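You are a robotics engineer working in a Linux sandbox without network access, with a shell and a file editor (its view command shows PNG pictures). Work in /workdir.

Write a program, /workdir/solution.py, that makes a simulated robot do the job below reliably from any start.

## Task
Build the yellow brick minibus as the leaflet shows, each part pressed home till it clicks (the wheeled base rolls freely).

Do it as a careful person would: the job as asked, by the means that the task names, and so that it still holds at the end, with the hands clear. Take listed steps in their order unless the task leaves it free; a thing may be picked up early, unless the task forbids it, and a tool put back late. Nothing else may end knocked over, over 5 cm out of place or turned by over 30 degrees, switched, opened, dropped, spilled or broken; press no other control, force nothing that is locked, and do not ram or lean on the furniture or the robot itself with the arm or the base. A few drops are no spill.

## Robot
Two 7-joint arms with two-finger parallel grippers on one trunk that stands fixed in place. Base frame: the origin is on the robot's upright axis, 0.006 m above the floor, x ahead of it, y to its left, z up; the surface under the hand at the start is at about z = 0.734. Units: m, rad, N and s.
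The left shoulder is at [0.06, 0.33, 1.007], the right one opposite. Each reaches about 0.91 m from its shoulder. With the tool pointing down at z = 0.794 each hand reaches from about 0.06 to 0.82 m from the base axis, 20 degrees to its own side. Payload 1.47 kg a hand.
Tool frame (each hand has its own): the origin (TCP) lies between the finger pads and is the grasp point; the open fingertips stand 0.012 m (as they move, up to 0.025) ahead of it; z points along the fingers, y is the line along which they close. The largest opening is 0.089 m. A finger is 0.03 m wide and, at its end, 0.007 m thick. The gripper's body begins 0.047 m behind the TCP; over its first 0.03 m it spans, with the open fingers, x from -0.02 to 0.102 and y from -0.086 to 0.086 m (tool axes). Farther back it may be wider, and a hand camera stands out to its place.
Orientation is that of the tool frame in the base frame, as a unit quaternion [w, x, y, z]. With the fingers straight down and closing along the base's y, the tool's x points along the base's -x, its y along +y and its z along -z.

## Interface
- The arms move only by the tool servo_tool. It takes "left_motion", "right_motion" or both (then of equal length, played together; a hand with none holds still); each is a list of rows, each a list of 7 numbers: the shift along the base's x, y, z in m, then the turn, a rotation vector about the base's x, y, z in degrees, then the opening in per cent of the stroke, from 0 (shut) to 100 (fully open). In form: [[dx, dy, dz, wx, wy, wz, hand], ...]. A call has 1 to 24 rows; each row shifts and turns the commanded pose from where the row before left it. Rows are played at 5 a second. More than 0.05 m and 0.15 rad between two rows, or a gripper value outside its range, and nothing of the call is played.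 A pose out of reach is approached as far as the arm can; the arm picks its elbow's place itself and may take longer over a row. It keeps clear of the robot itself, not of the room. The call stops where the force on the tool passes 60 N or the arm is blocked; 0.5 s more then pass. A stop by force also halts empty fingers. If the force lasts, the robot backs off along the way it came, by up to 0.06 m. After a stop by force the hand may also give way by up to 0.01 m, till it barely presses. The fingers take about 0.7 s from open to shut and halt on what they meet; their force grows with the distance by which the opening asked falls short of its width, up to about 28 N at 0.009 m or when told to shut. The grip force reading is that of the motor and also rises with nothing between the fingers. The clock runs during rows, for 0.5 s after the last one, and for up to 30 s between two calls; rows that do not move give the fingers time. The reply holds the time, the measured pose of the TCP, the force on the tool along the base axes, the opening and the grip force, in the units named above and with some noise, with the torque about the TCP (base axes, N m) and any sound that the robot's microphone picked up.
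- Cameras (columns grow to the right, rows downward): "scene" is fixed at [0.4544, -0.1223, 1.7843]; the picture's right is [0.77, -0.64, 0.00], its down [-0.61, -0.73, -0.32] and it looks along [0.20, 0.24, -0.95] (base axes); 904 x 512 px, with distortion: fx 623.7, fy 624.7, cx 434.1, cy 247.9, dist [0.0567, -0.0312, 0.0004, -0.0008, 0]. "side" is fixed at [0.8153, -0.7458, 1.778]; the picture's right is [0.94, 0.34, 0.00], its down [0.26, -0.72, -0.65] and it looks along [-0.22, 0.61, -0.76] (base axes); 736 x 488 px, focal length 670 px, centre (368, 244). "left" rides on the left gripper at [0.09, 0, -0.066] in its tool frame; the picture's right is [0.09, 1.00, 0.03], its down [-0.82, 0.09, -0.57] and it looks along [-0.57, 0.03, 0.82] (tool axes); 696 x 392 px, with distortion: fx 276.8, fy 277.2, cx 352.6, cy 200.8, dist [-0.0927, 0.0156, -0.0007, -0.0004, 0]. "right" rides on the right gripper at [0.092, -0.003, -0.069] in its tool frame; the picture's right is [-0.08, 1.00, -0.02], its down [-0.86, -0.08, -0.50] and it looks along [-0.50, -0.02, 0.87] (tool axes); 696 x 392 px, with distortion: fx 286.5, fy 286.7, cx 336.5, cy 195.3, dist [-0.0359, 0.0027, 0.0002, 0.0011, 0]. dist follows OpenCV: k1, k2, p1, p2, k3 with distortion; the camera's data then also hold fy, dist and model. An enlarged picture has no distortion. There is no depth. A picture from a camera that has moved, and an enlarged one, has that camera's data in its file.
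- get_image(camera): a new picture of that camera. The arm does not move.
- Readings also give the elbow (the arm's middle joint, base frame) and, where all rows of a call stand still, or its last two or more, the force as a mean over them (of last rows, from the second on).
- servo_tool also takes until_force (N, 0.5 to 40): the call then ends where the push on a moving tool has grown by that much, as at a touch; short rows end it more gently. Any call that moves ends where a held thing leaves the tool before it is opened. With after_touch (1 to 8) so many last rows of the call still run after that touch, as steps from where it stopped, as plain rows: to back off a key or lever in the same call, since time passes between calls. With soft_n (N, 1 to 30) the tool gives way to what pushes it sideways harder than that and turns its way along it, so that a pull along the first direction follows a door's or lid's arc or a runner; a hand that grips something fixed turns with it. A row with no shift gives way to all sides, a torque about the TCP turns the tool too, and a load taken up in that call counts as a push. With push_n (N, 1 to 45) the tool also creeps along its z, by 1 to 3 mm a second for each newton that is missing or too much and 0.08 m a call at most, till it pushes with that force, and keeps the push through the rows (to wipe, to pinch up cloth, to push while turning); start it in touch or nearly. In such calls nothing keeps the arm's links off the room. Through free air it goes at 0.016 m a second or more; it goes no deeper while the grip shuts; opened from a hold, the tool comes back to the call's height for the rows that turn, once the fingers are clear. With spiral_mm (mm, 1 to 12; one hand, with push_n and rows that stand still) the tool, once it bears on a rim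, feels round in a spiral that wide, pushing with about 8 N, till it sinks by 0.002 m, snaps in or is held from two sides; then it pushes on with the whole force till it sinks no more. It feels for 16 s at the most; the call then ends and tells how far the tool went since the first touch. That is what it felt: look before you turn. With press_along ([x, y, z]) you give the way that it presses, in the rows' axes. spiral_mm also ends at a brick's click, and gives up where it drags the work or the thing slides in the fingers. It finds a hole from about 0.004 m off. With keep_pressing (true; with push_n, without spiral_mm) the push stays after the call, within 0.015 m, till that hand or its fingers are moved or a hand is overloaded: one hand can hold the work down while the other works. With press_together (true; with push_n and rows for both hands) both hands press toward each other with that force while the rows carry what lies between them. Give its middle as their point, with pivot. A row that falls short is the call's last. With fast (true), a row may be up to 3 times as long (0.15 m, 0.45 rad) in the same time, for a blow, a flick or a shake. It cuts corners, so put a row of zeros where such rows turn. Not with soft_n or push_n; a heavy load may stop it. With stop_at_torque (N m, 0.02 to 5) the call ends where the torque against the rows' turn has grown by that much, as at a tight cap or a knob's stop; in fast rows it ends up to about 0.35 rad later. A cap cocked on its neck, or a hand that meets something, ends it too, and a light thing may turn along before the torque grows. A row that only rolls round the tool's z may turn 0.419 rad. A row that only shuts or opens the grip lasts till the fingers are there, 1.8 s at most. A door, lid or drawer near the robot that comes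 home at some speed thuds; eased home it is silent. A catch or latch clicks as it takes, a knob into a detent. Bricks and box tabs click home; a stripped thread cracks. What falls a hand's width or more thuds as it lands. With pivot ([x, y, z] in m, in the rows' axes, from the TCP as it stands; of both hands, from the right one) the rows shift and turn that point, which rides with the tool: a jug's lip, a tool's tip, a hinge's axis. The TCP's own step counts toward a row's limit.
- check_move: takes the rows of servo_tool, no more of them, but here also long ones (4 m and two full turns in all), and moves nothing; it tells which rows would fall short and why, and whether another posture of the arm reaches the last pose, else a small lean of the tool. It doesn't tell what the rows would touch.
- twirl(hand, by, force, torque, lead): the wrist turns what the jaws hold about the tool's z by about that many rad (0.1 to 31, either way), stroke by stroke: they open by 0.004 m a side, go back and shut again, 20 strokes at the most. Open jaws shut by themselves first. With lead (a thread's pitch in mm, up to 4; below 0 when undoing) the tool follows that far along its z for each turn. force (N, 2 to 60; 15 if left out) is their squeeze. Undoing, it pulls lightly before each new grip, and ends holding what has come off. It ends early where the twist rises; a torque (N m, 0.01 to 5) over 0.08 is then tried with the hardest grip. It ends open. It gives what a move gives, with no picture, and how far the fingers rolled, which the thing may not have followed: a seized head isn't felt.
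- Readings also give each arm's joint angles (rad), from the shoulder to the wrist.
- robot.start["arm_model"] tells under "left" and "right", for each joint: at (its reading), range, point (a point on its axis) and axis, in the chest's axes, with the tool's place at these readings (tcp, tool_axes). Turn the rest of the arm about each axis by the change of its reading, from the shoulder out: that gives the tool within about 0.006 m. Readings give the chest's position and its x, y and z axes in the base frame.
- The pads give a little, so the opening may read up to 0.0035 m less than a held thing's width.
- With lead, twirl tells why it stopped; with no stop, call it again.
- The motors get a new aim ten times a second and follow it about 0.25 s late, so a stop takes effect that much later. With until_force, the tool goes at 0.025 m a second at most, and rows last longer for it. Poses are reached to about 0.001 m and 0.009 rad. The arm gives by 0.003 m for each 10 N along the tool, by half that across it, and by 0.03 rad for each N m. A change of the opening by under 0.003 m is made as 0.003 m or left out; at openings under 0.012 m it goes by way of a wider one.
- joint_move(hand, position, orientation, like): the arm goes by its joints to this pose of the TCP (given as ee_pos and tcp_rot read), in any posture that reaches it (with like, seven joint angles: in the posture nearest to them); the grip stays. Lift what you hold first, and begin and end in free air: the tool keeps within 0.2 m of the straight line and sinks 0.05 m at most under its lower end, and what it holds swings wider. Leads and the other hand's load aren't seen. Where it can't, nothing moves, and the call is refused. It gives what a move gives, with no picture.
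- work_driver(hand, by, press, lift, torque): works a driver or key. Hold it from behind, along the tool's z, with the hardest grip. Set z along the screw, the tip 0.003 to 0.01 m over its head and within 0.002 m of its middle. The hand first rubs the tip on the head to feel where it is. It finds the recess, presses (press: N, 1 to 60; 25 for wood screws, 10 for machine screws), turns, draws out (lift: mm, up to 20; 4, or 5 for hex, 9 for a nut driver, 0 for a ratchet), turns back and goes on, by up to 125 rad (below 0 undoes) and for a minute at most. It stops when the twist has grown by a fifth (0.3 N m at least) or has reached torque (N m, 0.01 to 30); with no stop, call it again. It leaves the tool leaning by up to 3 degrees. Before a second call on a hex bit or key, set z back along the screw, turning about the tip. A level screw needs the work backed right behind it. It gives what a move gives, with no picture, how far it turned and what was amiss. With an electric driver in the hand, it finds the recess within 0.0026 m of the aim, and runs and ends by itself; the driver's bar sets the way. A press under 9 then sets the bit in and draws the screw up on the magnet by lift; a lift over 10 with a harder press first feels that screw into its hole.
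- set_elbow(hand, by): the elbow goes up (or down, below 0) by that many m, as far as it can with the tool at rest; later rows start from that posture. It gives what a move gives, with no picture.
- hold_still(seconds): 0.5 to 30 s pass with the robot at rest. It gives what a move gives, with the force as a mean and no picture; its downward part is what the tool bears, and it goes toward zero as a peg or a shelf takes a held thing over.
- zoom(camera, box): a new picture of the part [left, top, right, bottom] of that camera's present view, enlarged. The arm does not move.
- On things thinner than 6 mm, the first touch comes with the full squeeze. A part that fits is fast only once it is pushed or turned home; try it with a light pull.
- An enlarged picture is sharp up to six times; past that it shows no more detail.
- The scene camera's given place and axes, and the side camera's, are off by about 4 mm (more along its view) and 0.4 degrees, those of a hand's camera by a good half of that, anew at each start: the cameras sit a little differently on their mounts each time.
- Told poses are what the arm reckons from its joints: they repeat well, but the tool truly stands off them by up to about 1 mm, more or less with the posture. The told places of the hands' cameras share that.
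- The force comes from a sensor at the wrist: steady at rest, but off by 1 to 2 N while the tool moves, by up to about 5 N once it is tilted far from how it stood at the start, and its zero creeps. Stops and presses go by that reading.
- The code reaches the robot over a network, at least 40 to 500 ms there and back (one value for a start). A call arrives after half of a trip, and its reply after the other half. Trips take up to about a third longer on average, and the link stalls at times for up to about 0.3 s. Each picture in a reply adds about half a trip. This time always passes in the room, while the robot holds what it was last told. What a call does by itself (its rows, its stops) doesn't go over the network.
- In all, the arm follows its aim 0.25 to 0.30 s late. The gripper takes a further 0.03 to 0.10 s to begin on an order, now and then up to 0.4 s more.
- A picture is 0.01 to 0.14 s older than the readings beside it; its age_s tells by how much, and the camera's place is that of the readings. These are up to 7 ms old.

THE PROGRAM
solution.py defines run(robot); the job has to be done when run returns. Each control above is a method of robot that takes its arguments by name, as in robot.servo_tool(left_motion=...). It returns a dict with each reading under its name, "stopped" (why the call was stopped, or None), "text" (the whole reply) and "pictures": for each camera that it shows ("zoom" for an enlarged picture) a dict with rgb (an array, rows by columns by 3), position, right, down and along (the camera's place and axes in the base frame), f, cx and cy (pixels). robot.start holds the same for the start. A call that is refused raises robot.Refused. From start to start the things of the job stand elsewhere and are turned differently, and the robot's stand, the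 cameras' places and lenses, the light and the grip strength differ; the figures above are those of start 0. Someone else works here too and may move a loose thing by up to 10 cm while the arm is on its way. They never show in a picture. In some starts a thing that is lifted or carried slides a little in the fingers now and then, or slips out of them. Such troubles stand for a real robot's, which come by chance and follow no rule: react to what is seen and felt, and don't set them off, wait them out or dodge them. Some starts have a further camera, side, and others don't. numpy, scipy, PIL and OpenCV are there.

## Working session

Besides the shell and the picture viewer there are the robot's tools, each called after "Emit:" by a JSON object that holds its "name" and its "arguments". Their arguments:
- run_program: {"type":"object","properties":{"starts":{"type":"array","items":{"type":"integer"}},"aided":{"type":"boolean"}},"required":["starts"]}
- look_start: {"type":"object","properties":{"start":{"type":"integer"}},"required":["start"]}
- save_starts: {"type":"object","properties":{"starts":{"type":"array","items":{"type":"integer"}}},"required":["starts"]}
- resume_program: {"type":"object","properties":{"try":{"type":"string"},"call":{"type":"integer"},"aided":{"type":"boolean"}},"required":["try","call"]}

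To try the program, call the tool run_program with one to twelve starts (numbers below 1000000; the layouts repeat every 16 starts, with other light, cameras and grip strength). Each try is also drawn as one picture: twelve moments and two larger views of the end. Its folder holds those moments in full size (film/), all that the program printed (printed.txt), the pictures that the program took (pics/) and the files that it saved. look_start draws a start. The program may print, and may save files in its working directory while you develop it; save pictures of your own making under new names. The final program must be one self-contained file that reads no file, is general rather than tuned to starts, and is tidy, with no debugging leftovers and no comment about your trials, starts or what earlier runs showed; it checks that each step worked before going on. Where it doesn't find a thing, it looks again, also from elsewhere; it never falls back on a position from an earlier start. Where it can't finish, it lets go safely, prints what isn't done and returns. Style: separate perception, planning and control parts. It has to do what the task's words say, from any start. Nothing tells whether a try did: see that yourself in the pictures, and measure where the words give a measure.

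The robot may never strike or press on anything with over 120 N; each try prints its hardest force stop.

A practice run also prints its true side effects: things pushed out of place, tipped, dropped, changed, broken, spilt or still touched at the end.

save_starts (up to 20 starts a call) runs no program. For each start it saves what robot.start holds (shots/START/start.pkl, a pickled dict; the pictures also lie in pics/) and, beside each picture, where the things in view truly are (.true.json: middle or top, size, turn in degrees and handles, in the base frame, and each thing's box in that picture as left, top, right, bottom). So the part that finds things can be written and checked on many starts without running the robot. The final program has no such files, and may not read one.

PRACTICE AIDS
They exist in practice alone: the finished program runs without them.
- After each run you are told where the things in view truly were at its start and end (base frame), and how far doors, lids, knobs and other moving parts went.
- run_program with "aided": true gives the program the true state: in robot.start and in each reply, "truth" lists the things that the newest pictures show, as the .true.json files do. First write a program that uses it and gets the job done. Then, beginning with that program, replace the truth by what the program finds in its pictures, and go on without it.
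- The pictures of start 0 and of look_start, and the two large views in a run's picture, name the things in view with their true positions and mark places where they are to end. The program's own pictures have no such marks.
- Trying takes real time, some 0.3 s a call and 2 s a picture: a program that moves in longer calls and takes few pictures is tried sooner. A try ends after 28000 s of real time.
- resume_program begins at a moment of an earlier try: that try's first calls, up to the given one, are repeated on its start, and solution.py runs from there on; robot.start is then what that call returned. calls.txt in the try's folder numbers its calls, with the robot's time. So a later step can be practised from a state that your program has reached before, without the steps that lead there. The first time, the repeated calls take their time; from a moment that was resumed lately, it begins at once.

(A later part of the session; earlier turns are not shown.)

```bash
cd /workdir && cat dev/p3_table.py dev/p4_plan.py
```

```text
@dataclass
class Tray:
    pose: np.ndarray
    half: np.ndarray

    def outside(self, places):
        """How far places (x, y) lie outside the tray; below zero within it."""
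        local = (np.asarray(places)[..., :2] - self.pose[:2, 3]) @ self.pose[:2, :2]
        return (np.abs(local) - self.half).max(-1)

    def solids(self, table):
        block = Solid.box([*-self.half, table - 0.1], [*self.half, table + TRAY_RIM])
        walls = [block.cut(-way, way * np.r_[self.half - TRAY_WALL, 0]) for way in (X, -X, Y, -Y)]
        return [solid.moved(self.pose) for solid in walls]


class TableMap:
    """A picture laid flat on a level plane, with the table's own colour made grey."""
    CELL = 2 * MM
    LOW, HIGH = np.array([0.2, -0.8]), np.array([1.15, 0.8])

    def __init__(self, picture, height):
        axes = [np.arange(a, b, self.CELL) for a, b in zip(self.LOW, self.HIGH)]
        points = grid(*axes, [height]).reshape(len(axes[0]), len(axes[1]), 3)
        rgb = cv2.remap(picture.smooth, picture.project(points).astype(np.float32), None, cv2.INTER_LINEAR) + 4
        self.height, self.places = height, points[..., :2]
        self.shown = (picture.margin(points) > 3) & (rgb.max(2) > 5)
        tints = (rgb / rgb.mean(2, keepdims=True))[self.shown]
        usual = np.median(tints, 0)
        for radius in (0.15, 0.1, 0.06):
            usual = np.median(np.vstack([tints[length(tints - usual) < radius], usual]), 0)
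        self.rgb = rgb / usual

    def patches(self, mask, least_area):
        """The outlines of a mask's patches in the base frame, the largest first."""
        outlines = cv2.findContours(mask, cv2.RETR_EXTERNAL, cv2.CHAIN_APPROX_NONE)[0]
        large = [outline for outline in outlines if cv2.contourArea(outline) * self.CELL ** 2 > least_area]
        return [(self.LOW + outline[:, 0, ::-1] * self.CELL).astype(np.float32)
                for outline in sorted(large, key=cv2.contourArea, reverse=True)]

    def trays(self):
        green = (self.rgb[..., 1] > 1.13 * self.rgb[..., ::2].max(2)).astype(np.uint8)
        boxes = map(cv2.minAreaRect, self.patches(cv2.morphologyEx(green, cv2.MORPH_OPEN, np.ones((3, 3))), 0.02))
        return [Tray(pose([*middle, 0], turn(Z * angle * DEG)), np.array(size) / 2)
                for middle, size, angle in boxes if 0.15 < min(size) and max(size) < 0.45]

    def clutter(self, base):
        """Edges of some length, but for those of the base."""
        shade = cv2.GaussianBlur(np.log(self.rgb + 20), (0, 0), 1.0)
        edges = cv2.Canny(np.clip(90 * (shade - 3), 0, 255).astype(np.uint8), 22, 50, L2gradient=True)
        edges[length(self.places - base[:2]) < 0.115] = 0
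        _, labels, sizes, _ = cv2.connectedComponentsWithStats(edges)
        return ((sizes[labels, cv2.CC_STAT_AREA] > 15) & (edges > 0)).astype(np.uint8)

    def beside(self, trays):
        return np.min([tray.outside(self.places) for tray in trays] + [np.ones(self.shown.shape)], 0)

    def bare_places(self, trays, base):
        """Places on the bare table round the base, and how much room each of them has."""
        free = self.shown & (self.clutter(base) == 0) & (self.beside(trays) > 0)
        room = cv2.distanceTransform(free.astype(np.uint8), cv2.DIST_L2, 5) * self.CELL
        labels = cv2.connectedComponents((room > 0.04).astype(np.uint8))[1]
        bare = ((labels == labels.flat[length(self.places - base[:2]).argmin()]) & (labels > 0))[::4, ::4]
        return self.places[::4, ::4][bare], room[::4, ::4][bare]

    def leaflet(self, trays, base):
        """The printed card that leans back behind the base, as solids."""
        behind = (self.places[..., 0] > base[0] + 0.05) & (np.abs(self.places[..., 1] - base[1]) < 0.4)
        printed = self.clutter(base) * (behind & (self.beside(trays) > 0.02))
        for operation, size in ((cv2.MORPH_CLOSE, 39), (cv2.MORPH_OPEN, 25)):
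            printed = cv2.morphologyEx(printed, operation, np.ones((size, size)))
        solids = []
        for outline in self.patches(printed, 0.015)[:1]:
            foot = cv2.convexHull(outline[outline[:, 0] < outline[:, 0].min() + 0.15])[:, 0]
            sides = unit(np.roll(foot, -1, 0) - foot)[:, ::-1] * [1, -1]
            sides *= np.sign((sides * (foot - foot.mean(0))).sum(1))[:, None]
            normals = unit(np.c_[sides, 0.25 * (sides[:, 0] < -0.8)])
            solids.append(Solid(normals, (normals * np.c_[foot, np.full(len(foot), self.height)]).sum(1) + 0.015))
        return solids


def track(picture, shape, guess, shifts, turns, doubt, screens=(), hop=0.0):
    """Finds a shape near a guess, among these shifts and turns (base frame) about its middle."""
    edges = shown_edges(picture, shape, guess, screens).thinned(300)
    if len(edges.points) < 25:
        return guess, 0.0
    rotations, centres = turn(turns) @ guess[:3, :3], guess[:3, 3] + shifts
    scores = scan(picture, edges, rotations, centres, density=1.5 / MM)
    r, c = np.unravel_index(scores.argmax(), scores.shape)
    return fit_firmly(picture, shape, pose(centres[c], rotations[r]), doubt, screens, hop)[:2]


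def track_bus(picture, steps, guess, screens=(), slack=1.0, depth=0.0):
    """Finds the bus near a guess; it rolls along more readily than it shifts sideways."""
    shifts = grid(span(22 * MM * slack, 1.5 * MM), span(9 * MM * slack, 1.5 * MM), span(depth, 3 * MM))
    turns = np.outer(span(6 * DEG * slack, 1.5 * DEG), Z)
    doubt = [5 * MM] * 3 + [2 * DEG] * 3
    return track(picture, bus_shape(steps), guess, shifts @ guess[:3, :3].T, turns, doubt, screens, PITCH * (slack >= 1))


def find_bus(pictures, steps, low, high, floor_at, screens=()):
    """Finds the partly built bus anywhere between two corners; gives its pose and its match."""
    sample = bus_shape(steps).seen_from(10 * Z).thinned(250)
    rotations = turn(np.outer(np.arange(0, 360, 2.5) * DEG, Z))
    hints = []
    for picture, spots in share_out(pictures, low, high, floor_at):
        window = (int(0.06 * picture.scale(spots.mean(0))) | 1,) * 2
        busy = cv2.blur(np.abs(picture.edge_field(1.0)), window) > 0.08
        centres = spots + Z * underside(BASE, np.eye(3))
        hints += [(*hint, picture) for hint in sweep(picture, sample, rotations, centres[picture.read(busy, centres)])]
    hints.sort(key=lambda hint: -hint[1])
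    return max((track_bus(picture, steps, place, screens) for place, _, picture in hints[:8]),
               key=lambda result: result[1], default=(None, 0.0))


def follow_bus(picture, steps, guess, screens=(), slack=1.0):
    """Finds the bus near where it was, or else a little farther off."""
    near = track_bus(picture, steps, guess, screens, slack)
    far = track_bus(picture, steps, guess, screens, 2.5, 3 * MM) if near[1] < CLEAR_MATCH else near
    return far if far[1] > near[1] + 0.05 else near


def track_held(picture, kind, guess, tool, screens=(), slack=1.0):
    """Finds the part between the fingers, where it can slide along the pads and swing about them."""
    slide = span(7.5 * MM * slack, 1.5 * MM)
    shifts = grid(slide, [0], slide) @ tool[:3, :3].T
    spins = span(10 * DEG * slack, 5 * DEG) if kind.form == "round" else [0]
    turns = grid([0], span(15 * DEG * slack, 3 * DEG), spins) @ tool[:3, :3].T
    return track(picture, shape_of(kind), guess, shifts, turns, [4 * MM] * 3 + [3 * DEG] * 3, screens)


def follow_held(picture, kind, guess, tool, screens=()):
    """Finds the held part; that it has slid is only believed where this matches clearly better."""
    place, quality = track_held(picture, kind, guess, tool, screens, 0.3)
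    for slack in (1.0, 2.0):
        if quality < CLEAR_MATCH + 0.1:
            other = track_held(picture, kind, guess, tool, screens, slack)
            if other[1] > max(quality + 0.08, CLEAR_MATCH - 0.05) and not sinks_into(kind, other[0], screens):
                place, quality = other
    return place, quality


def track_part(picture, thing, screens=(), hop=PITCH):
    """Finds a part within a few millimetres of where it should be, by its edges alone."""
    shifts = grid(span(7.5 * MM, 1.5 * MM), span(7.5 * MM, 1.5 * MM), span(2 * MM, 2 * MM))
    turns = np.outer(span(9 * DEG, 3 * DEG), Z)
    return Thing(thing.kind, *track(picture, shape_of(thing.kind), thing.pose, shifts, turns,
                                    [3 * MM] * 3 + [2 * DEG] * 3, screens, hop))


def track_seated(picture, step, built, bus, screens=()):
    """Finds a part on its seat or on the studs round it."""
    screens = [*screens, *bodies([other for other in built if other is not step], bus)]
    shifts = np.outer(np.arange(0, 5, 0.7) * MM, Z)
    near = Thing(step.kind, *track(picture, shape_of(step.kind), bus @ step.seat, shifts, np.zeros((1, 3)),
                                   [2 * MM] * 3 + [2 * DEG] * 3, screens))
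    far = track_part(picture, Thing(step.kind, raised(bus @ step.seat, STUD_HEIGHT)), screens, hop=0.0)
    for part in (near, far):
        part.quality *= not sinks_into(step.kind, part.pose, [*screens, shape_of(BASE).solids[0].moved(bus)])
    return far if far.quality > near.quality + 0.05 else near


def solve_mount(sightings):
    """A hand camera's mount error and the base's pose, from (told camera pose, base in camera) pairs."""
    first = sightings[0][0] @ sightings[0][1]
    noise = np.array([0.3 * MM] * 3 + [0.2 * DEG] * 3)

    def misfit(values):
        mount, base = from_twist(values[:6]), first @ from_twist(values[6:])
        errors = [to_twist(inverse(base) @ told @ mount @ seen) / noise for told, seen in sightings]
        return np.r_[np.ravel(errors), values[:3] / (4 * MM), values[3:6] / (0.4 * DEG), base[:2, 2] / (0.15 * DEG)]

    result = least_squares(misfit, np.zeros(12), loss="soft_l1", x_scale=1e-3)
    return from_twist(result.x[:6]), first @ from_twist(result.x[6:]), float(np.sqrt(np.mean(result.fun ** 2)))


# ======================================================================================
# Planning
# ======================================================================================

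STROKE = 88.7 * MM
PAD_HALF = 15 * MM
POINT_DOWN = np.diag([1.0, -1.0, -1.0])
HAND_EYE = np.array([0.09, 0, -0.067])
HAND_GAZE = np.array([-0.38, 0, 0.925])    # a line of sight that passes well clear of the fingers
RELEASE_GAP = 2 * MM
BACK_LEAN, FORE_LEAN = -28 * DEG, 60 * DEG  # as far as the hand can lean near the table
IMPOSSIBLE = 1000.0
REGRASP_COST = 8.0


@dataclass
class World:
    """What is known of the table and the things on it."""
    table: float = 0.74
    bus: np.ndarray = None
    built: tuple = ()
    loose: list = field(default_factory=list)
    trays: list = field(default_factory=list)
    leaflet: list = field(default_factory=list)
    bare: np.ndarray = None
    room: np.ndarray = None

    def floor_at(self, places):
        inside = sum((tray.outside(places) < 0 for tray in self.trays), np.zeros(np.shape(places)[:-1]))
        return self.table + TRAY_FLOOR * (inside > 0)

    def extent(self):
        """Two corners of the stretch of table on which the bus and its parts may be."""
        if len(self.trays) < 2:
            return TableMap.LOW, TableMap.HIGH
        middles = np.array([tray.pose[:2, 3] for tray in self.trays] + ([] if self.bus is None else [self.bus[:2, 3]]))
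        return middles.min(0) - 0.23, middles.max(0) + 0.23

    def steps_left(self):
        return [step for step in LEAFLET if step not in self.built]

    def missing(self):
        """The kinds of part of which more are needed than were found."""
        needed, found = [step.kind for step in self.steps_left()], [thing.kind for thing in self.loose]
        return [kind for kind in dict.fromkeys(needed) if needed.count(kind) > found.count(kind)]

    def note_missing(self, things):
        """Adds those of these things that were missing."""
        for thing in things:
            if thing.kind in self.missing():
                self.loose.append(thing)

    def known(self):
        return [Thing(BASE, self.bus), *self.loose]

    def in_the_way(self):
        """The loose parts that lie on the bus or stand close by it."""
        room = Solid.box(-BASE.half - [0.02, 0.02, -PLATE], BASE.half + [0.02, 0.02, 0.2]).moved(self.bus)
        return [thing for thing in self.loose if room.distance(thing.points).min() < 0]

    def fences(self):
        """What lies beyond the trays on either side counts as solid, since furniture may stand there."""
        low, high = self.extent()
        return [Solid(np.array([Y]), low[1:] - 0.04), Solid(np.array([-Y]), -high[1:] - 0.04)]

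    def obstacles(self, near, but=None, with_bus=True):
        solids = [wall for tray in self.trays for wall in tray.solids(self.table)] + self.leaflet + self.fences()
        solids += [solid.moved(thing.pose) for thing in self.loose if thing is not but for solid in bulk_of(thing.kind)]
        if with_bus:
            solids += [solid.moved(self.bus) for solid in bus_bulk(self.built)]
        return [solid for solid in solids if solid.distance(near) < 0.25]

    def skyline(self, start, end, breadth=0.16):
        """The height of the tallest thing that may stand along a way."""
        way = np.linspace(start[:2], end[:2], 20)
        top = self.table + TRAY_FLOOR + 2 * LEVEL + STUD_HEIGHT
        for thing in self.loose + [Thing(step.kind, self.bus @ step.seat) for step in self.built]:
            if length(way - thing.position[:2]).min() < breadth:
                top = max(top, thing.points[:, 2].max())
        return top


@lru_cache(None)
def bulk_of(kind):
    """A part as an obstacle: its body, and a slab round its studs."""
    top = kind.half[2]
    return [shape_of(kind).solids[0], Solid.box([*kind.studs.min(0) - STUD_RADIUS, 0],
                                                [*kind.studs.max(0) + STUD_RADIUS, top + STUD_HEIGHT])]


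def bus_bulk(steps):
    return bulk_of(BASE) + [solid.moved(step.seat) for step in steps for solid in bulk_of(step.kind)]


def fingertip(opening):
    """How far the fingertips stand ahead of the TCP: they swing forward as the fingers shut."""
    swing = 0.0355 - (STROKE - opening) / 2
    return np.sqrt(0.055 ** 2 - swing ** 2) - 0.030


def finger_blocks(inner, outer):
    """The corners of the boxes that the fingers fill between two openings (tool frame)."""
    tip = max(fingertip(inner), fingertip(outer))
    blocks = [((-PAD_HALF, inner / 2, tip - 0.044), (PAD_HALF, outer / 2 + 0.007, tip)),
              ((-0.013, inner / 2, tip - 0.044), (0.013, outer / 2 + 0.013, tip - 0.010)),
              ((-0.020, inner / 2 + 0.003, -0.047), (0.020, outer / 2 + 0.032, tip - 0.042))]
    return blocks + [((x0, -y1, z0), (x1, -y0, z1)) for (x0, y0, z0), (x1, y1, z1) in blocks]


@lru_cache(None)
def hand_points(inner, outer):
    """Points that fill the fingers, the gripper's body, its camera and the wrist (tool frame)."""
    def fill(low, high, step):
        return grid(*[np.linspace(a, b, int((b - a) / step) + 2) for a, b in zip(low, high)])
< truncated lines 291-347 >
... @ POINT_DOWN @ turn(Y * lean)
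    tips = turn(Z * angle) @ [offset + 6 * MM * np.tan(lean), 0, tip_height + PAD_HALF * abs(np.sin(lean))]
    return Grasp(pose(tips - fingertip(width) * rotation[:, 2], rotation), width, cost + 3 * abs(lean) + 40 * abs(roll))


@lru_cache(None)
def upright_grasps(kind):
    """The ways to take an upright part from above."""
    if kind is BASE:
        return [grasp_at(angle, 0, -8 * MM, 2 * kind.half[1], 0, lean * DEG, roll * DEG)
                for angle, lean, roll in itertools.product((0, np.pi), (0, 15, 28, 40), (0, 7, -7))]
    grasps = []
    heights = (7, 13, 22, 29) if kind.form == "window" else (3.5, 6.5, 10, 13.5)
    for angle in np.arange(0, 360, 22.5 if kind.form == "round" else 90):
        breadth, reach = kind.half[:2] if angle % 180 == 0 else kind.half[1::-1]
        by_lip = kind.form == "slope" and angle % 180 == 0
        offsets = [0] if kind.form == "round" else [*span(max(breadth - 10 * MM, 14 * MM), 7 * MM), 2.5 * MM, -2.5 * MM]
        for offset, height, lean in itertools.product(offsets, [2] if by_lip else heights, (0, 14, 26, 38)):
            cost = 40 * abs(offset) + 3 * (height * MM / kind.height) ** 2 + 3 * by_lip
            grasps.append(grasp_at(angle * DEG, offset, height * MM - kind.half[2], 2 * reach, cost, lean * DEG))
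    return grasps


def toppled_grasps(thing):
    """The ways to take a part that is not upright. A hand that leans back can then turn its studs up."""
    kind, (along, across, studs) = thing.kind, thing.pose[:3, :3].T
    pinches = [(unit(np.cross(Z + 1e-3 * X, studs)), 0)] if kind.form == "round" else [(along, 0), (across, 1)]
    bottom, top = (extreme(thing.points[:, 2]) - thing.position[2] for extreme in (min, max))
    grasps = []
    for axis, number in [pinch for pinch in pinches + [(studs, 2)] if abs(pinch[0][2]) < 0.6]:
        extra = STUD_HEIGHT * (number == 2)
        frame = inverse(thing.pose) @ pose(thing.position + extra / 2 * studs, turn(Z * np.arctan2(-axis[0], axis[1])))
        for angle, offset, depth, lean in itertools.product((0, np.pi), span(14 * MM, 7 * MM), (24 * MM, 11 * MM),
                                                            (BACK_LEAN, 0, 14 * DEG, 26 * DEG, 38 * DEG)):
            if kind.form == "round" and depth < kind.half[0] and extra == 0:
                continue
            grasp = grasp_at(angle, offset, max(bottom + 2 * MM, top - depth), 2 * kind.half[number] + extra,
                             150 * abs(offset) + 0.02 / depth + 500 * extra + 10 * abs(axis[2]), lean)
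            grasp.tool = frame @ grasp.tool
            turns_up = lean < 0 and extra == 0 and studs[2] < 0.7 and (frame[2, :3] @ turn(Z * angle))[0] > -0.1
            grasp.cost += 0 if turns_up else REGRASP_COST + IMPOSSIBLE * (lean < 0)
            grasps.append(grasp)
    return grasps


def studs_of(kind, place):
    """The feet of a part's studs."""
    return apply(place, np.c_[kind.studs, np.full(len(kind.studs), kind.half[2])])


def studs_under(step, studs):
    """Those of these studs that enter a part (bus frame)."""
    sockets = apply(step.seat, np.c_[step.kind.cells, np.full(len(step.kind.cells), -step.kind.half[2])])
    return studs[length(studs[:, None] - sockets).min(1) < MM]


@lru_cache(None)
def bearing_studs(step):
    return studs_under(step, np.vstack([studs_of(BASE, np.eye(4))] + [studs_of(s.kind, s.seat) for s in LEAFLET]))


def bearing_point(step):
    return bearing_studs(step).mean(0)


def uppermost(steps):
    """Those of these steps on which none of the others stands."""
    return [step for step in steps if not any(len(studs_under(other, studs_of(step.kind, step.seat))) for other in steps)]


def seat_offset(step, bus, part):
    """How far a part is shifted and turned from its seat, where it bears on the studs (bus frame)."""
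    point = pose(bearing_point(step))
    return min((to_twist(inverse(bus @ point) @ part @ inverse(step.seat @ likeness) @ point)
                for likeness in step.kind.likenesses), key=lambda twist: length(twist[3:]))


def tips_bus(step):
    """Whether a part is pressed on behind the rear axle, so that the front has to be held down."""
    return bearing_point(step)[0] < -AXLE


def is_at_rear(world, shoulder):
    return shoulder[1] * world.bus[1, 0] < 0


def plan_brace(world, shoulder):
    """The pose in which shut fingers, leaning in from the front, rest on the bus's foremost top studs."""
    studs = np.vstack([studs_of(step.kind, step.seat) for step in world.built])
    x, _, z = studs[np.argmax(studs[:, 0] + studs[:, 2])]
    options = []
    for sign in (1, -1):
        rotation = turn(Y * 40 * DEG) @ turn(Z * sign * 90 * DEG) @ POINT_DOWN
        edge = min((rotation @ [0, y, fingertip(0)] for y in (7 * MM, -7 * MM)), key=lambda corner: corner[2])
        options.append(world.bus @ pose([x, 0, z + STUD_HEIGHT] - edge, rotation))
    return min(options, key=lambda tool: strain(shoulder, tool))


@dataclass
class Seating:
    """A way to set a held part on, and how hard the hand can press it without its sliding."""
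    cost: float
    seat: np.ndarray
    force: float


def plan_seating(world, step, shoulder, hold, width, leeway=0.0):
    """The best way to set a part on with this hold (the tool in the part's frame).

    A hold across a single row of studs will not do: the camera cannot tell how far off the part is.
    """
    options = []
    along = apply(inverse(hold), shape_of(step.kind).points)[:, 0]
    pinch = np.clip([along.min(), along.max()], -PAD_HALF, PAD_HALF)
    bulk = bus_bulk(world.built)
    for likeness in step.kind.likenesses:
        seat = step.seat @ likeness
        tool = seat @ hold
        margin = clearance(apply(tool, hand_points(width, width + 2 * RELEASE_GAP)), bulk) + leeway
        lever = length((apply(tool, [pinch.mean(), 0, fingertip(width) - 6 * MM]) - bearing_point(step))[:2])
        marks = apply(seat, np.outer(np.linspace(-1, 1, 5), step.kind.half * Z))
        hidden = np.any([solid.hides(marks, unit(apply(tool, HAND_EYE) - marks)) for solid in bulk[2::2]], 0).mean()
        cost = (np.interp(margin / MM, [0, 0.6, 1.4, 3], [IMPOSSIBLE, 5, 0.5, 0]) + np.interp(lever / MM, [2, 6, 14, 25], [0, 4, 6, 12])
                + np.interp(np.ptp(pinch) / MM, [8, 15], [10, 0]) + strain(shoulder, world.bus @ tool)
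                + np.interp(lean_of(tool) / DEG, [-25, -15, -5, 5, 28, 45], [30, 4, 0, 0, 2, 12])
                + IMPOSSIBLE * (width < 1.5 * PITCH) + 3 * hidden)
        if tips_bus(step) and (tool[0, 0] > -0.5 or tool[0, 2] < -0.2 or not is_at_rear(world, shoulder)):
            cost += IMPOSSIBLE
        options.append(Seating(cost, seat, min(7 * len(bearing_studs(step)), 31 / np.hypot(1, lever / (8 * MM)))))
    return min(options, key=lambda option: option.cost)


def plan_thumb(world, step, shoulder):
    """The pose in which shut fingers stand on the studs of a part that is home."""
    studs = studs_of(step.kind, step.seat)
    top = np.clip(bearing_point(step), studs.min(0), studs.max(0)) + (STUD_HEIGHT + fingertip(0)) * Z
    others = bus_bulk([other for other in world.built if other is not step])
    tools = [pose(top, turn(Z * angle * DEG) @ POINT_DOWN) for angle in ([180] if tips_bus(step) else [0, 90, 180, 270])]
    return world.bus @ min(tools, key=lambda tool: strain(shoulder, world.bus @ tool)
                           + np.interp(clearance(apply(tool, hand_points(0, 0)), others) / MM, [0, 4], [20, 0]))


@dataclass
class Pick:
    cost: float
    thing: Thing
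    side: str
    grasp: Grasp
    opening: float
    direct: bool

    @property
    def tool(self):
        return self.thing.pose @ self.grasp.tool


def plan_pick(world, things, shoulders, step=None, shunned=()):
    """The best way to pick up one of these things; direct if it can be seated as it is held."""
    options = []
    for thing, (side, shoulder) in itertools.product(things, shoulders.items()):
        later = [other for other in world.steps_left() if step and other is not step]
        spare = 3 * (is_at_rear(world, shoulder) and any(tips_bus(other) and other.kind is thing.kind for other in later))
        for grasp in upright_grasps(thing.kind) if thing.upright else toppled_grasps(thing):
            tool = thing.pose @ grasp.tool
            failures = sum(np.abs(to_twist(inverse(other) @ tool) / ([0.012] * 3 + [0.2] * 3)).max() < 1 for other in shunned)
            crossing = 20 * max(0, -np.sign(shoulder[1]) * thing.position[1] - 0.1)
            options.append((grasp.cost + strain(shoulder, tool) + 8 * failures + crossing + spare, thing, side, grasp))
    obstacles = {thing: world.obstacles(thing.position, thing, thing.kind is not BASE) for thing in things}
    best = None
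    for cost, thing, side, grasp in sorted(options, key=lambda option: option[0]):
        if cost >= (best.cost if best else IMPOSSIBLE):
            break
        seating = REGRASP_COST
        if step and thing.upright:
            seating = plan_seating(world, step, shoulders[side], grasp.tool, grasp.width).cost
        cost += min(seating, REGRASP_COST)
        for gap in (9 * MM, 5 * MM, 3 * MM, 2 * MM):
            points = apply(thing.pose @ grasp.tool, hand_points(grasp.width, grasp.width + 2 * gap))
            margin = min(gap, clearance(points, obstacles[thing]))
            total = cost + np.interp(margin / MM, [-4, 0, 1, 2, 3, 5, 9], [200, 30, 9, 3.5, 1.5, 0.3, 0])
            if best is None or total < best.cost:
                best = Pick(total, thing, side, grasp, grasp.width + 2 * gap, seating < REGRASP_COST)
    return best


def plan_work_pose(world, shoulders, side, load):
    """Where the held base is best built on: on bare table in easy reach of both arms, rolling crosswise."""
    far = np.max([length(world.bare - shoulder[:2]) for shoulder in shoulders.values()], 0)
    cost = np.interp(far, [0.45, 0.55, 0.6, 0.66, 1.5], [0, 0.3, 1.3, 8, 300])
    cost += np.interp(world.room, [0, 0.08, 0.1, 0.13, 0.2], [100, 8, 2, 0.3, 0])
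    cost += np.interp(world.bare[:, 0], [0.3, 0.45], [1.5, 0])
    spot = np.r_[world.bare[cost.argmin()], world.table + underside(BASE, np.eye(3))]
    return min((pose(spot, turn(Z * angle * DEG)) for angle in (90, -90)),
               key=lambda place: strain(shoulders[side], place @ inverse(load.pose)))


def plan_free_spot(world, shoulders, near):
    """A bare place for a part, in easy reach of these arms and back from the table's edge."""
    room = np.min([world.room, Tray(world.bus, np.array([0.075, 0.055])).outside(world.bare)]
                  + [length(world.bare - thing.position[:2]) - 0.04 for thing in world.loose], 0)
    cost = np.interp(room, [-0.1, 0.05, 0.09], [300, 10, 0]) + 3 * length(world.bare - near[:2])
    cost += np.interp(world.bare[:, 0] - world.bare[:, 0].min(), [0.04, 0.14], [3, 0])
    for shoulder in shoulders:
        cost += np.interp(length(world.bare - shoulder[:2]), [0, 0.3, 0.38, 0.55, 0.65, 1.5], [300, 5, 0, 0, 5, 300])
    return world.bare[cost.argmin()]


def plan_staging(world, shoulders, side, tool, load, step):
    """The pose in which the held part is put down on the bare table, so that it is best taken anew.

    It is put down flat; a toppled part that was taken leaning back is turned up by a quarter.
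    """
    shoulder = shoulders[side]
    parts = [tool @ pose(rotation=turn(Y * (lean - lean_of(tool)))) @ load.pose for lean in np.linspace(BACK_LEAN, FORE_LEAN, 89)]
    part = parts[-1] if lean_of(tool) < 0.9 * BACK_LEAN else max(parts, key=lambda part: np.abs(part[2, :3]).max())
    options = []
    for takers, angle in itertools.product(([shoulder], shoulders.values()), span(90 * DEG, 30 * DEG)):
        spot = plan_free_spot(world, takers, tool[:3, 3])
        swing = turn(Z * (bearing(shoulder, spot) + angle - heading(tool)))
        place = pose([*spot, world.table + underside(load.kind, part)], swing @ part[:3, :3])
        hand = place @ inverse(load.pose)
        margin = clearance(apply(hand, hand_points(0, STROKE)), world.obstacles(hand[:3, 3]))
        pick = plan_pick(world, [Thing(load.kind, levelled(place))], shoulders, step)
        options.append((strain(shoulder, hand) + np.interp(margin, [0, 0.02], [50, 0]) + length(spot - tool[:2, 3])
                        + (pick.cost + REGRASP_COST * (not pick.direct) if pick else IMPOSSIBLE), place))
    return min(options, key=lambda option: option[0])[1]


def plan_view(world, shoulders, point, distance, angle):
    """The cost, the arm and the tool pose for a hand's camera to look at a point, at about this wrist angle."""
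    options = []
    for (side, shoulder), lean, change in itertools.product(shoulders.items(), (0, 15 * DEG, 30 * DEG), span(1.2, 0.4)):
        tool = hand_down(shoulder, point, angle + change, lean) @ pose(-HAND_EYE - distance * HAND_GAZE)
        margin = clearance(apply(tool, hand_points(STROKE, STROKE)), world.leaflet + world.fences())
        options.append((strain(shoulder, tool) + IMPOSSIBLE * (margin < 0.02) + lean + 3 * abs(change)
                        + length(point - shoulder), side, tool))
    return min(options, key=lambda option: option[0])


def plan_search(world, near):
    """Places on the table that are looked at for a lost part, those near a point first."""
    middles = np.array([world.bus[:2, 3]] + [tray.pose[:2, 3] for tray in world.trays])
    places = world.bus[:2, 3] + grid(np.arange(3) * 0.16, span(0.54, 0.18))
    places = places[(length(places[:, None] - middles).min(1) < 0.25) | (len(world.trays) < 2)]
    return sorted(np.c_[places, world.floor_at(places)], key=lambda place: length(place - near))


def plan_sidestep(step, built):
    """A small shift (bus frame) that keeps a part clear of its neighbours on the way down."""
    points = apply(step.seat, shape_of(step.kind).points) + 2 * STUD_HEIGHT * Z
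    shifts = 2.5 * MM * np.array([0 * X, X, -X, Y, -Y])
    return max(shifts, key=lambda shift: round(min(2 * MM, clearance(points + shift, bus_bulk(built))), 4))


def plan_path(shoulder, start, goal, stride):
    """Tool poses along a straight way, with the wrist turning the way round that it can."""
    angles = [wrist_angle(shoulder, tool) for tool in (start, goal)]
    tilts = [turn_vector(inverse(hand_down(shoulder, tool[:3, 3], angle)) @ tool)
             for tool, angle in zip((start, goal), angles)]
    way = np.linspace(start[:3, 3], goal[:3, 3], 11)
    swing = np.abs(10 * wrap(np.diff(bearing(shoulder, way.T))) + angles[1] - angles[0]).max()
    rows = max(length(way[-1] - way[0]) / stride, (swing + length(tilts[1] - tilts[0])) / 0.125)
    speeds = np.ones(int(rows) + 1) if rows < 2 else np.r_[0.5, np.ones(int(rows)), 0.5]
    path = []
    for share in np.cumsum(speeds) / speeds.sum():
        place, angle, tilt = (a + (b - a) * share for a, b in ((start[:3, 3], goal[:3, 3]), angles, tilts))
        path.append(hand_down(shoulder, place, angle) @ pose(rotation=turn(tilt)))
    return path
```

```bash
cd /workdir && cat dev/p5_ctl.py dev/p6_job.py
```

```text
# ======================================================================================
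# Control
# ======================================================================================

FOLDED = (-0.45, -0.7, 0, 2.35, 0, 1.0, 0)


class Setback(Exception):
    """A step did not work out; it may be tried again."""


class Link:
    """Calls the robot, keeps its latest readings, and counts the parts that clicked and did not pop."""

    def __init__(self, robot):
        self.robot, self.start, self.readings = robot, robot.start, robot.start
        self.clicks = 0

    def call(self, name, **arguments):
        try:
            reply = getattr(self.robot, name)(**arguments)
        except self.robot.Refused as refusal:
            raise Setback(f"the robot refused {name}: {refusal}") from refusal
        sounds = str(reply.get("heard", ""))
        self.clicks += sounds.count("click") - sounds.count("pop")
        if "left_ee_pos" in reply:
            self.readings = reply
        return reply


class Camera:
    def __init__(self, link, name):
        self.link, self.name = link, name
        self.lens = link.start["pictures"][name]
        self.size = np.array(self.lens["rgb"].shape[1::-1])
        self.mount = np.eye(4)
        self.told = Picture(self.lens, self.mount).told

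    def pixels(self, points):
        """Where points show in the camera's own picture, with its distortion."""
        local = apply(inverse(self.told @ self.mount), points)
        flat = np.clip(local[:, :2] / np.maximum(local[:, 2:], 1e-3), -1.7, 1.7)
        k1, k2 = self.lens.get("dist", (0, 0))[:2]
        square = np.minimum((flat ** 2).sum(1, keepdims=True), 2.5)
        return flat * (1 + k1 * square + k2 * square ** 2) * self.lens["f"] + [self.lens["cx"], self.lens["cy"]]

    def shoot(self, low=(0, 0), high=(np.inf, np.inf)):
        low = np.clip(low, 0, self.size - 40)
        box = np.r_[low, np.clip(high, low + 40, self.size)]
        reply = self.link.call("zoom", camera=self.name, box=[int(v) for v in box])
        return Picture(reply["pictures"]["zoom"], self.mount)

    def look_at(self, points):
        pixels = self.pixels(points)
        return self.shoot(pixels.min(0), pixels.max(0))

    def cover(self, points):
        """Overlapping enlarged pictures, sharp enough to show studs, that hold all these points."""
        pixels = self.pixels(points)
        pixels = pixels[((pixels > 0) & (pixels < self.size)).all(1)]
        if not len(pixels):
            return [self.shoot()]
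        scale = self.lens["f"] / length(points.mean(0) - self.told[:3, 3])
        tile, rim = self.size * scale / (1.2 / MM), 0.045 * scale
        extent = np.ptp(pixels, axis=0) + 1
        pace = extent / np.ceil(extent / (tile - 2 * rim))
        middles = pixels.min(0) + (np.unique((pixels - pixels.min(0)) // pace, axis=0) + 0.5) * pace
        return [self.shoot(middle - tile / 2, middle + tile / 2) for middle in np.clip(middles, tile / 2, self.size - tile / 2)]


class Arm:
    """One arm with its gripper and camera. Its load is what it holds, placed in the tool frame."""

    def __init__(self, link, side):
        self.link, self.side = link, side
        self.shoulder = np.add(link.start["chest position"], link.start["arm_model"][side]["point"][0])
        self.camera = Camera(link, side)
        self.bracket = inverse(self.tool) @ self.camera.told
        self.aim, self.tare = self.tool, np.zeros(6)
        self.opening = STROKE
        self.load = None
        self.parked = False

    def reading(self, name):
        return self.link.readings[f"{self.side}_{name}"]

    @property
    def tool(self):
        w, x, y, z = self.reading("tcp_rot")
        return pose(self.reading("ee_pos"), Rotation.from_quat([x, y, z, w]).as_matrix())

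    @property
    def wrench(self):
        """The force and the torque on the tool, counted from before its last touch."""
        return np.r_[self.reading("force"), self.reading("wrist_torque")] - self.tare

    @property
    def width(self):
        return float(np.clip(self.reading("grip_width"), 0, STROKE))

    @property
    def screens(self):
        return finger_screens(self.tool, self.width)

    def is_at(self, goal):
        error = difference(self.tool, goal)
        return length(error[:3]) < 0.01 and length(error[3:]) < 4 * DEG

    def look_at(self, points):
        self.camera.told = self.tool @ self.bracket
        return self.camera.look_at(points)

    def play(self, steps, **options):
        """Plays (shift, turn) steps; tells whether the robot ended them early."""
        rows = []
        for step in np.array(steps, float):
            rows.append([*step[:3].tolist(), *(step[3:] / DEG).tolist(), float(min(100, 100 * self.opening / STROKE))])
            self.aim = pose(self.aim[:3, 3] + step[:3], turn(step[3:]) @ self.aim[:3, :3])
        for first in range(0, len(rows), 24):
            reply = self.link.call("servo_tool", **{f"{self.side}_motion": rows[first:first + 24]}, **options)
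            if reply["stopped"]:
                self.aim = self.tool
            if self.load and self.width < 0.01:
                name, self.load = self.load.kind.name, None
                raise Setback(f"the {name} slipped out of the fingers")
            if reply["stopped"]:
                return True
        return False

    def move(self, goal, stride=0.04, **options):
        self.parked = False
        path = [self.tool] + plan_path(self.shoulder, self.tool, goal, stride)
        stopped = self.play([difference(before, after) for before, after in zip(path, path[1:])], **options)
        self.aim = self.tool
        return stopped

    def relax(self):
        """Takes the load off the arm where it stands."""
        self.play([difference(self.aim, self.tool) / 3] * 3)

    def feel(self, goal, force=3.0, stride=2 * MM):
        """Goes slowly toward a pose; tells whether it met something."""
        self.tare = self.tare + self.wrench
        return self.move(goal, stride, until_force=force)

    def grip(self, opening):
        self.opening = opening
        self.play([np.zeros(6)])

    def let_go(self, gap):
        """Opens the fingers by this much on each side and draws them up."""
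        self.load = None
        self.grip(min(STROKE, self.width + 2 * gap))
        self.move(raised(self.tool, 0.055), 0.015)

    def swing(self, goal, like):
        """Goes by the joints to a pose, in the posture nearest to these joint angles."""
        x, y, z, w = Rotation.from_matrix(goal[:3, :3]).as_quat().tolist()
        self.link.call("joint_move", hand=self.side, position=goal[:3, 3].tolist(), orientation=[w, x, y, z],
                       like=[float(angle) for angle in like])
        self.aim = self.tool

    def park(self):
        """Folds the arm out of the scene camera's way, elbow up."""
        outward = turn(Z * 0.45 * np.sign(self.shoulder[1])) @ X
        goal = hand_down(self.shoulder, self.shoulder + 0.29 * outward + 0.013 * Z)
        try:
            self.swing(goal, FOLDED)
        except Setback:
            self.move(goal)
        self.parked = True

    def stroke(self, depth):
        """A step that adds to a downward push. The arm bends outward under it, so it also aims inward."""
        outward = turn(Z * bearing(self.shoulder, self.tool[:3, 3])) @ X
        return depth * np.r_[-Z - 0.42 * outward, 0.06 * DEG / MM * np.cross(Z, outward)]

    def alight(self, goal):
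        """Goes the last millimetres to a pose in which the load touches, and bears on it lightly."""
        self.tare = self.tare + self.wrench
        above = raised(goal, 2.1 * MM)
        self.play([difference(self.tool, above), difference(above, goal), self.stroke(1.9 * MM)], until_force=8)

    def press(self, point, most, clicks):
        """Presses straight down on a point up to this force or count of clicks, then takes the load off.

        Each stroke also steers against drift, side force and torque.
        """
        start = self.tool
        lever = point - start[:3, 3]
        for _ in range(20):
            force, torque = np.split(self.wrench, 2)
            missing = most - force[2]
            if self.link.clicks >= clicks or missing < 1.5 or start[2, 3] - self.tool[2, 3] > STUD_HEIGHT + 2 * MM:
                break
            error = difference(self.tool, start) + np.r_[0.6 * MM * force, 0.015 * (torque - np.cross(lever, force))]
            limit = np.array([2 * MM, 2 * MM, 0] + [1 * DEG] * 3)
            self.play([self.stroke(np.clip(0.6 * MM * missing, 1.5 * MM, 4 * MM)) + np.clip(0.7 * error, -limit, limit)])
        self.relax()


class Workshop:
    """Both arms and the cameras, with what is known of the table: moves about, looks and handles parts."""

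    def __init__(self, robot):
        self.link = Link(robot)
        self.world = World()
        self.scene = Camera(self.link, "scene")
        self.arms = {side: Arm(self.link, side) for side in ("left", "right")}
        self.shoulders = {side: arm.shoulder for side, arm in self.arms.items()}
        self.failed_grasps = []
        self.helper = None

    # ---- getting about

    def other(self, arm):
        return next(other for other in self.arms.values() if other is not arm)

    def travel(self, arm, goal, below=0.025, stride=0.04):
        """Goes to a pose over everything on the way; `below` is how far hand or load hang under the TCP."""
        if not self.helper:
            self.park(self.other(arm))
        start = arm.tool
        breadth = 0.16 + 0.2 * max(length(start[:2, 2]), length(goal[:2, 2])) ** 2
        safe = self.world.skyline(start[:3, 3], goal[:3, 3], breadth) + below + 0.012
        for stop in [raised(end, safe - end[2, 3]) for end in (start, goal) if end[2, 3] < safe - 3 * MM] + [goal]:
            blocked = arm.move(stop, stride)
            if not blocked and not arm.is_at(stop):
                arm.move(raised(arm.tool, 0.06), stride)
                arm.swing(raised(stop, max(0.0, safe - stop[2, 3]) + 0.06), arm.reading("joint angles"))
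                arm.move(stop, stride)
            if not arm.is_at(stop):
                raise Setback(f"the {arm.side} arm stopped on its way")

    def park(self, arm):
        if not arm.parked:
            lift = self.world.table + 0.22 - arm.tool[2, 3]
            if lift > 0:
                arm.move(raised(arm.tool, lift))
            arm.park()

    def view(self, point, distance, angle, sides=("left", "right")):
        """Brings a hand's camera to where it looks at a point; gives its arm."""
        _, side, goal = plan_view(self.world, {side: self.shoulders[side] for side in sides}, point, distance, angle)
        self.arms[side].opening = STROKE
        self.travel(self.arms[side], goal)
        return self.arms[side]

    # ---- looking

    def calibrate(self, arm):
        """Finds how the hand's camera sits on its bracket, from several views of the base."""
        world = self.world
        sightings, arm.opening = [], STROKE
        for angle, lean, height in ((0, 0, 0.09), (0, 20, 0.09), (-75, 0, 0.07), (-30, -15, 0.1), (20, -20, 0.09),
                                    (75, 0, 0.07)):
            goal = hand_down(arm.shoulder, world.bus[:3, 3] + height * Z, angle * DEG, lean * DEG)
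            goal[:2, 3] -= 0.08 * goal[:2, 2]
            self.travel(arm, goal)
            picture = arm.look_at(apply(world.bus, 1.25 * shape_of(BASE).points))
            place, quality = track_bus(picture, (), world.bus, arm.screens, depth=6 * MM)
            if quality > CLEAR_MATCH:
                sightings.append((picture.told, inverse(picture.pose) @ place))
        if len(sightings) < 4:
            raise Setback("the base was lost from view")
        mount, bus, misfit = solve_mount(sightings)
        if misfit > 3:
            raise Setback("the views of the base disagree")
        arm.camera.mount, world.bus = mount, levelled(bus)
        world.table = bus[2, 3] + PLATE / 2 - DECK

    def align_scene(self):
        """Shifts the scene camera so that it sees the base where the hands' cameras do."""
        bus, scene = self.world.bus, self.scene
        for arm in self.arms.values():
            self.park(arm)
        seen, quality = follow_bus(scene.look_at(around(bus[:3, 3], 0.12)), (), bus)
        shift = bus[:3, 3] - seen[:3, 3]
        if quality > FAIR_MATCH and length(shift) < 0.03:
            scene.mount = inverse(scene.told) @ pose(shift) @ scene.told @ scene.mount

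    def survey(self):
        """Maps the table and finds the bus and the parts with the scene camera."""
        world = self.world
        for arm in self.arms.values():
            self.park(arm)
        overview = self.scene.shoot()
        world.trays = TableMap(overview, world.table + 0.75 * TRAY_RIM).trays()
        low, high = world.extent()
        pictures = self.scene.cover(grid(*map(np.linspace, low, high), [world.table]))
        bus, quality = None, 0.0
        if world.bus is not None:
            bus, quality = follow_bus(max(pictures, key=lambda p: p.margin(world.bus[:3, 3])), world.built, world.bus)
        if quality < CLEAR_MATCH:
            bus, quality = max((bus, quality), find_bus(pictures, world.built, low, high, world.floor_at),
                               key=lambda result: result[1])
        if quality < FAINT_MATCH:
            raise Setback("the bus is nowhere to be seen")
        if not world.built and world.bus is not None and bus[:3, 0] @ world.bus[:3, 0] < 0:
            bus = bus @ BASE.likenesses[1]
        world.bus, world.loose = levelled(bus), []
        for toppled in (False, True):
            world.note_missing(detect(pictures, world.missing(), low, high, world.floor_at, (), world.known(), toppled))
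        table_map = TableMap(overview, world.table)
        world.bare, world.room = table_map.bare_places(world.trays, world.bus[:3, 3])
        world.leaflet = table_map.leaflet(world.trays, world.bus[:3, 3])

    def spot(self, arm, picture, kinds, middle, radius, known, toppled):
        """The parts of these kinds that a hand's picture shows whole, round a point."""
        found = detect([picture], kinds, middle[:2] - radius - 0.02, middle[:2] + radius + 0.02, self.world.floor_at,
                       arm.screens, known, toppled)
        return [thing for thing in found if np.abs(thing.position - middle)[:2].max() < radius
                and (picture.margin(thing.points) > 0).mean() > 0.95]

    def close_look(self, arm, thing):
        """Looks at a thing and its neighbours with the hand's camera; gives the thing as seen now."""
        world = self.world
        picture = arm.look_at(around(thing.position, 0.085))
        if thing.kind is BASE:
            bus, quality = track_bus(picture, (), thing.pose, arm.screens, 2.0, 15 * MM)
            if quality < FAIR_MATCH:
                raise Setback("the base is not where it was")
            world.bus, world.table = levelled(bus), bus[2, 3] + PLATE / 2 - DECK
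            return Thing(BASE, world.bus)
        world.loose.remove(thing)
        seen = track_part(picture, thing, arm.screens + bodies(world.built, world.bus))
        if seen.quality < CLEAR_MATCH:
            picture = arm.look_at(around(thing.position, 0.15))
            found = self.spot(arm, picture, [thing.kind], thing.position, 0.15, world.known(), True)
            seen = max([seen, *found], key=lambda other: other.quality)
        if seen.quality < FAIR_MATCH:
            raise Setback(f"the {thing.kind.name} is not where it was")
        seen.pose = levelled(seen.pose)
        kinds = dict.fromkeys(step.kind for step in world.steps_left())
        fresh = [seen] + self.spot(arm, picture, kinds, seen.position, 0.085, [Thing(BASE, world.bus), seen], False)
        world.loose = fresh + [old for old in world.loose if not any(overlap(old, new) for new in fresh)]
        return seen

    def search(self, near, angle):
        """Looks with the hands' cameras for the parts that the scene camera does not show."""
        world = self.world
        for place in plan_search(world, near):
            if world.missing() and plan_view(world, self.shoulders, place, 0.26, angle)[0] < 10:
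                arm = self.view(place, 0.26, angle)
                picture = arm.look_at(around(place, 0.13))
                world.note_missing(self.spot(arm, picture, world.missing(), place, 0.13, world.known(), True))

    def see_bus(self, picture, screens, slack=1.0):
        bus, quality = follow_bus(picture, self.world.built, self.world.bus, screens, slack)
        if quality < (FAINT_MATCH if length(bus[:3, 3] - self.world.bus[:3, 3]) < 3 * MM else FAIR_MATCH):
            raise Setback("the bus is not where it was")
        self.world.bus = bus

    # ---- handling

    def approach(self, things, step):
        """Brings a hand over one of these things and settles, from close by, how to take it."""
        looked = []
        for _ in range(6):
            pick = plan_pick(self.world, things, self.shoulders, step, self.failed_grasps)
            if pick is None:
                break
            arm, hover = self.arms[pick.side], raised(pick.tool, 0.07)
            change = difference(arm.tool, hover)
            near = length(change[:3]) < 0.025 and length(change[3:]) < 20 * DEG
            if looked[-1:] == [arm] and (near or looked.count(arm) > 1):
                return pick
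            arm.opening = STROKE
            try:
                self.travel(arm, hover)
                things = [self.close_look(arm, pick.thing)]
            except Setback:
                self.failed_grasps.append(pick.tool)
                raise
            looked.append(arm)
        raise Setback(f"there is no way to take the {things[0].kind.name}")

    def take(self, pick):
        """Shuts the fingers on a thing; gives the arm that holds it."""
        arm = self.arms[pick.side]
        if not arm.is_at(raised(pick.tool, 0.07)):
            self.travel(arm, raised(pick.tool, 0.07))
        arm.opening = pick.opening
        arm.move(raised(pick.tool, 0.05), 0.008)
        if not arm.feel(raised(pick.tool, 5 * MM), 5, 5 * MM):
            arm.feel(pick.tool, 5, 2.5 * MM)
        if length(arm.tool[:3, 3] - pick.tool[:3, 3]) < 3 * MM:
            arm.grip(0)
            if abs(arm.width - pick.grasp.width) < 4 * MM:
                self.world.loose = [thing for thing in self.world.loose if thing is not pick.thing]
                arm.load = Thing(pick.thing.kind, inverse(arm.tool) @ pick.thing.pose)
                return arm
            arm.grip(pick.opening)
        self.failed_grasps.append(pick.tool)
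        arm.move(raised(arm.tool, 0.06), 0.02)
        raise Setback(f"the fingers did not get hold of the {pick.thing.kind.name}")

    def carry(self, arm, place):
        """Brings the hand's load to a pose."""
        goal = place @ inverse(arm.load.pose)
        below = [tool[2, 3] - part[2, 3] + underside(arm.load.kind, part)
                 for tool, part in ((arm.tool, arm.tool @ arm.load.pose), (goal, place))]
        self.travel(arm, goal, max(0.025, *below), 0.03)

    def put_down(self, arm, place):
        """Carries the hand's load to a pose on the table and lets go of it; gives where it stands."""
        hold = inverse(arm.load.pose)
        self.carry(arm, raised(place, 0.05))
        if not arm.feel(raised(place, 0.012) @ hold, 5, 5 * MM):
            arm.feel(raised(place, -0.012) @ hold)
        place = levelled(arm.tool @ arm.load.pose)
        arm.let_go(0.01)
        return place

    def set_aside(self, arm, step=None):
        """Puts the hand's load down: a part where it can be taken anew, the base where it is built on."""
        world, kind = self.world, arm.load.kind
        if kind is BASE:
            world.bus = self.put_down(arm, plan_work_pose(world, self.shoulders, arm.side, arm.load))
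        else:
            place = plan_staging(world, self.shoulders, arm.side, arm.tool, arm.load, step)
            world.loose.append(Thing(kind, self.put_down(arm, place)))

    def fetch(self, step):
        """Clears the bus and takes a part so that it can be set on; gives the arm that holds it."""
        world = self.world
        for stray in world.in_the_way():
            if stray.kind is not step.kind and stray in world.loose:
                self.set_aside(self.take(self.approach([stray], None)))
        things = [thing for thing in world.in_the_way() or world.loose if thing.kind is step.kind]
        if not things:
            raise Setback(f"no {step.kind.name} is to be seen")
        for _ in range(6):
            pick = self.approach(things, step)
            arm = self.take(pick)
            if pick.direct:
                return arm
            self.set_aside(arm, step)
            things = world.loose[-1:]
        raise Setback(f"there is no good hold of the {step.kind.name}")
```

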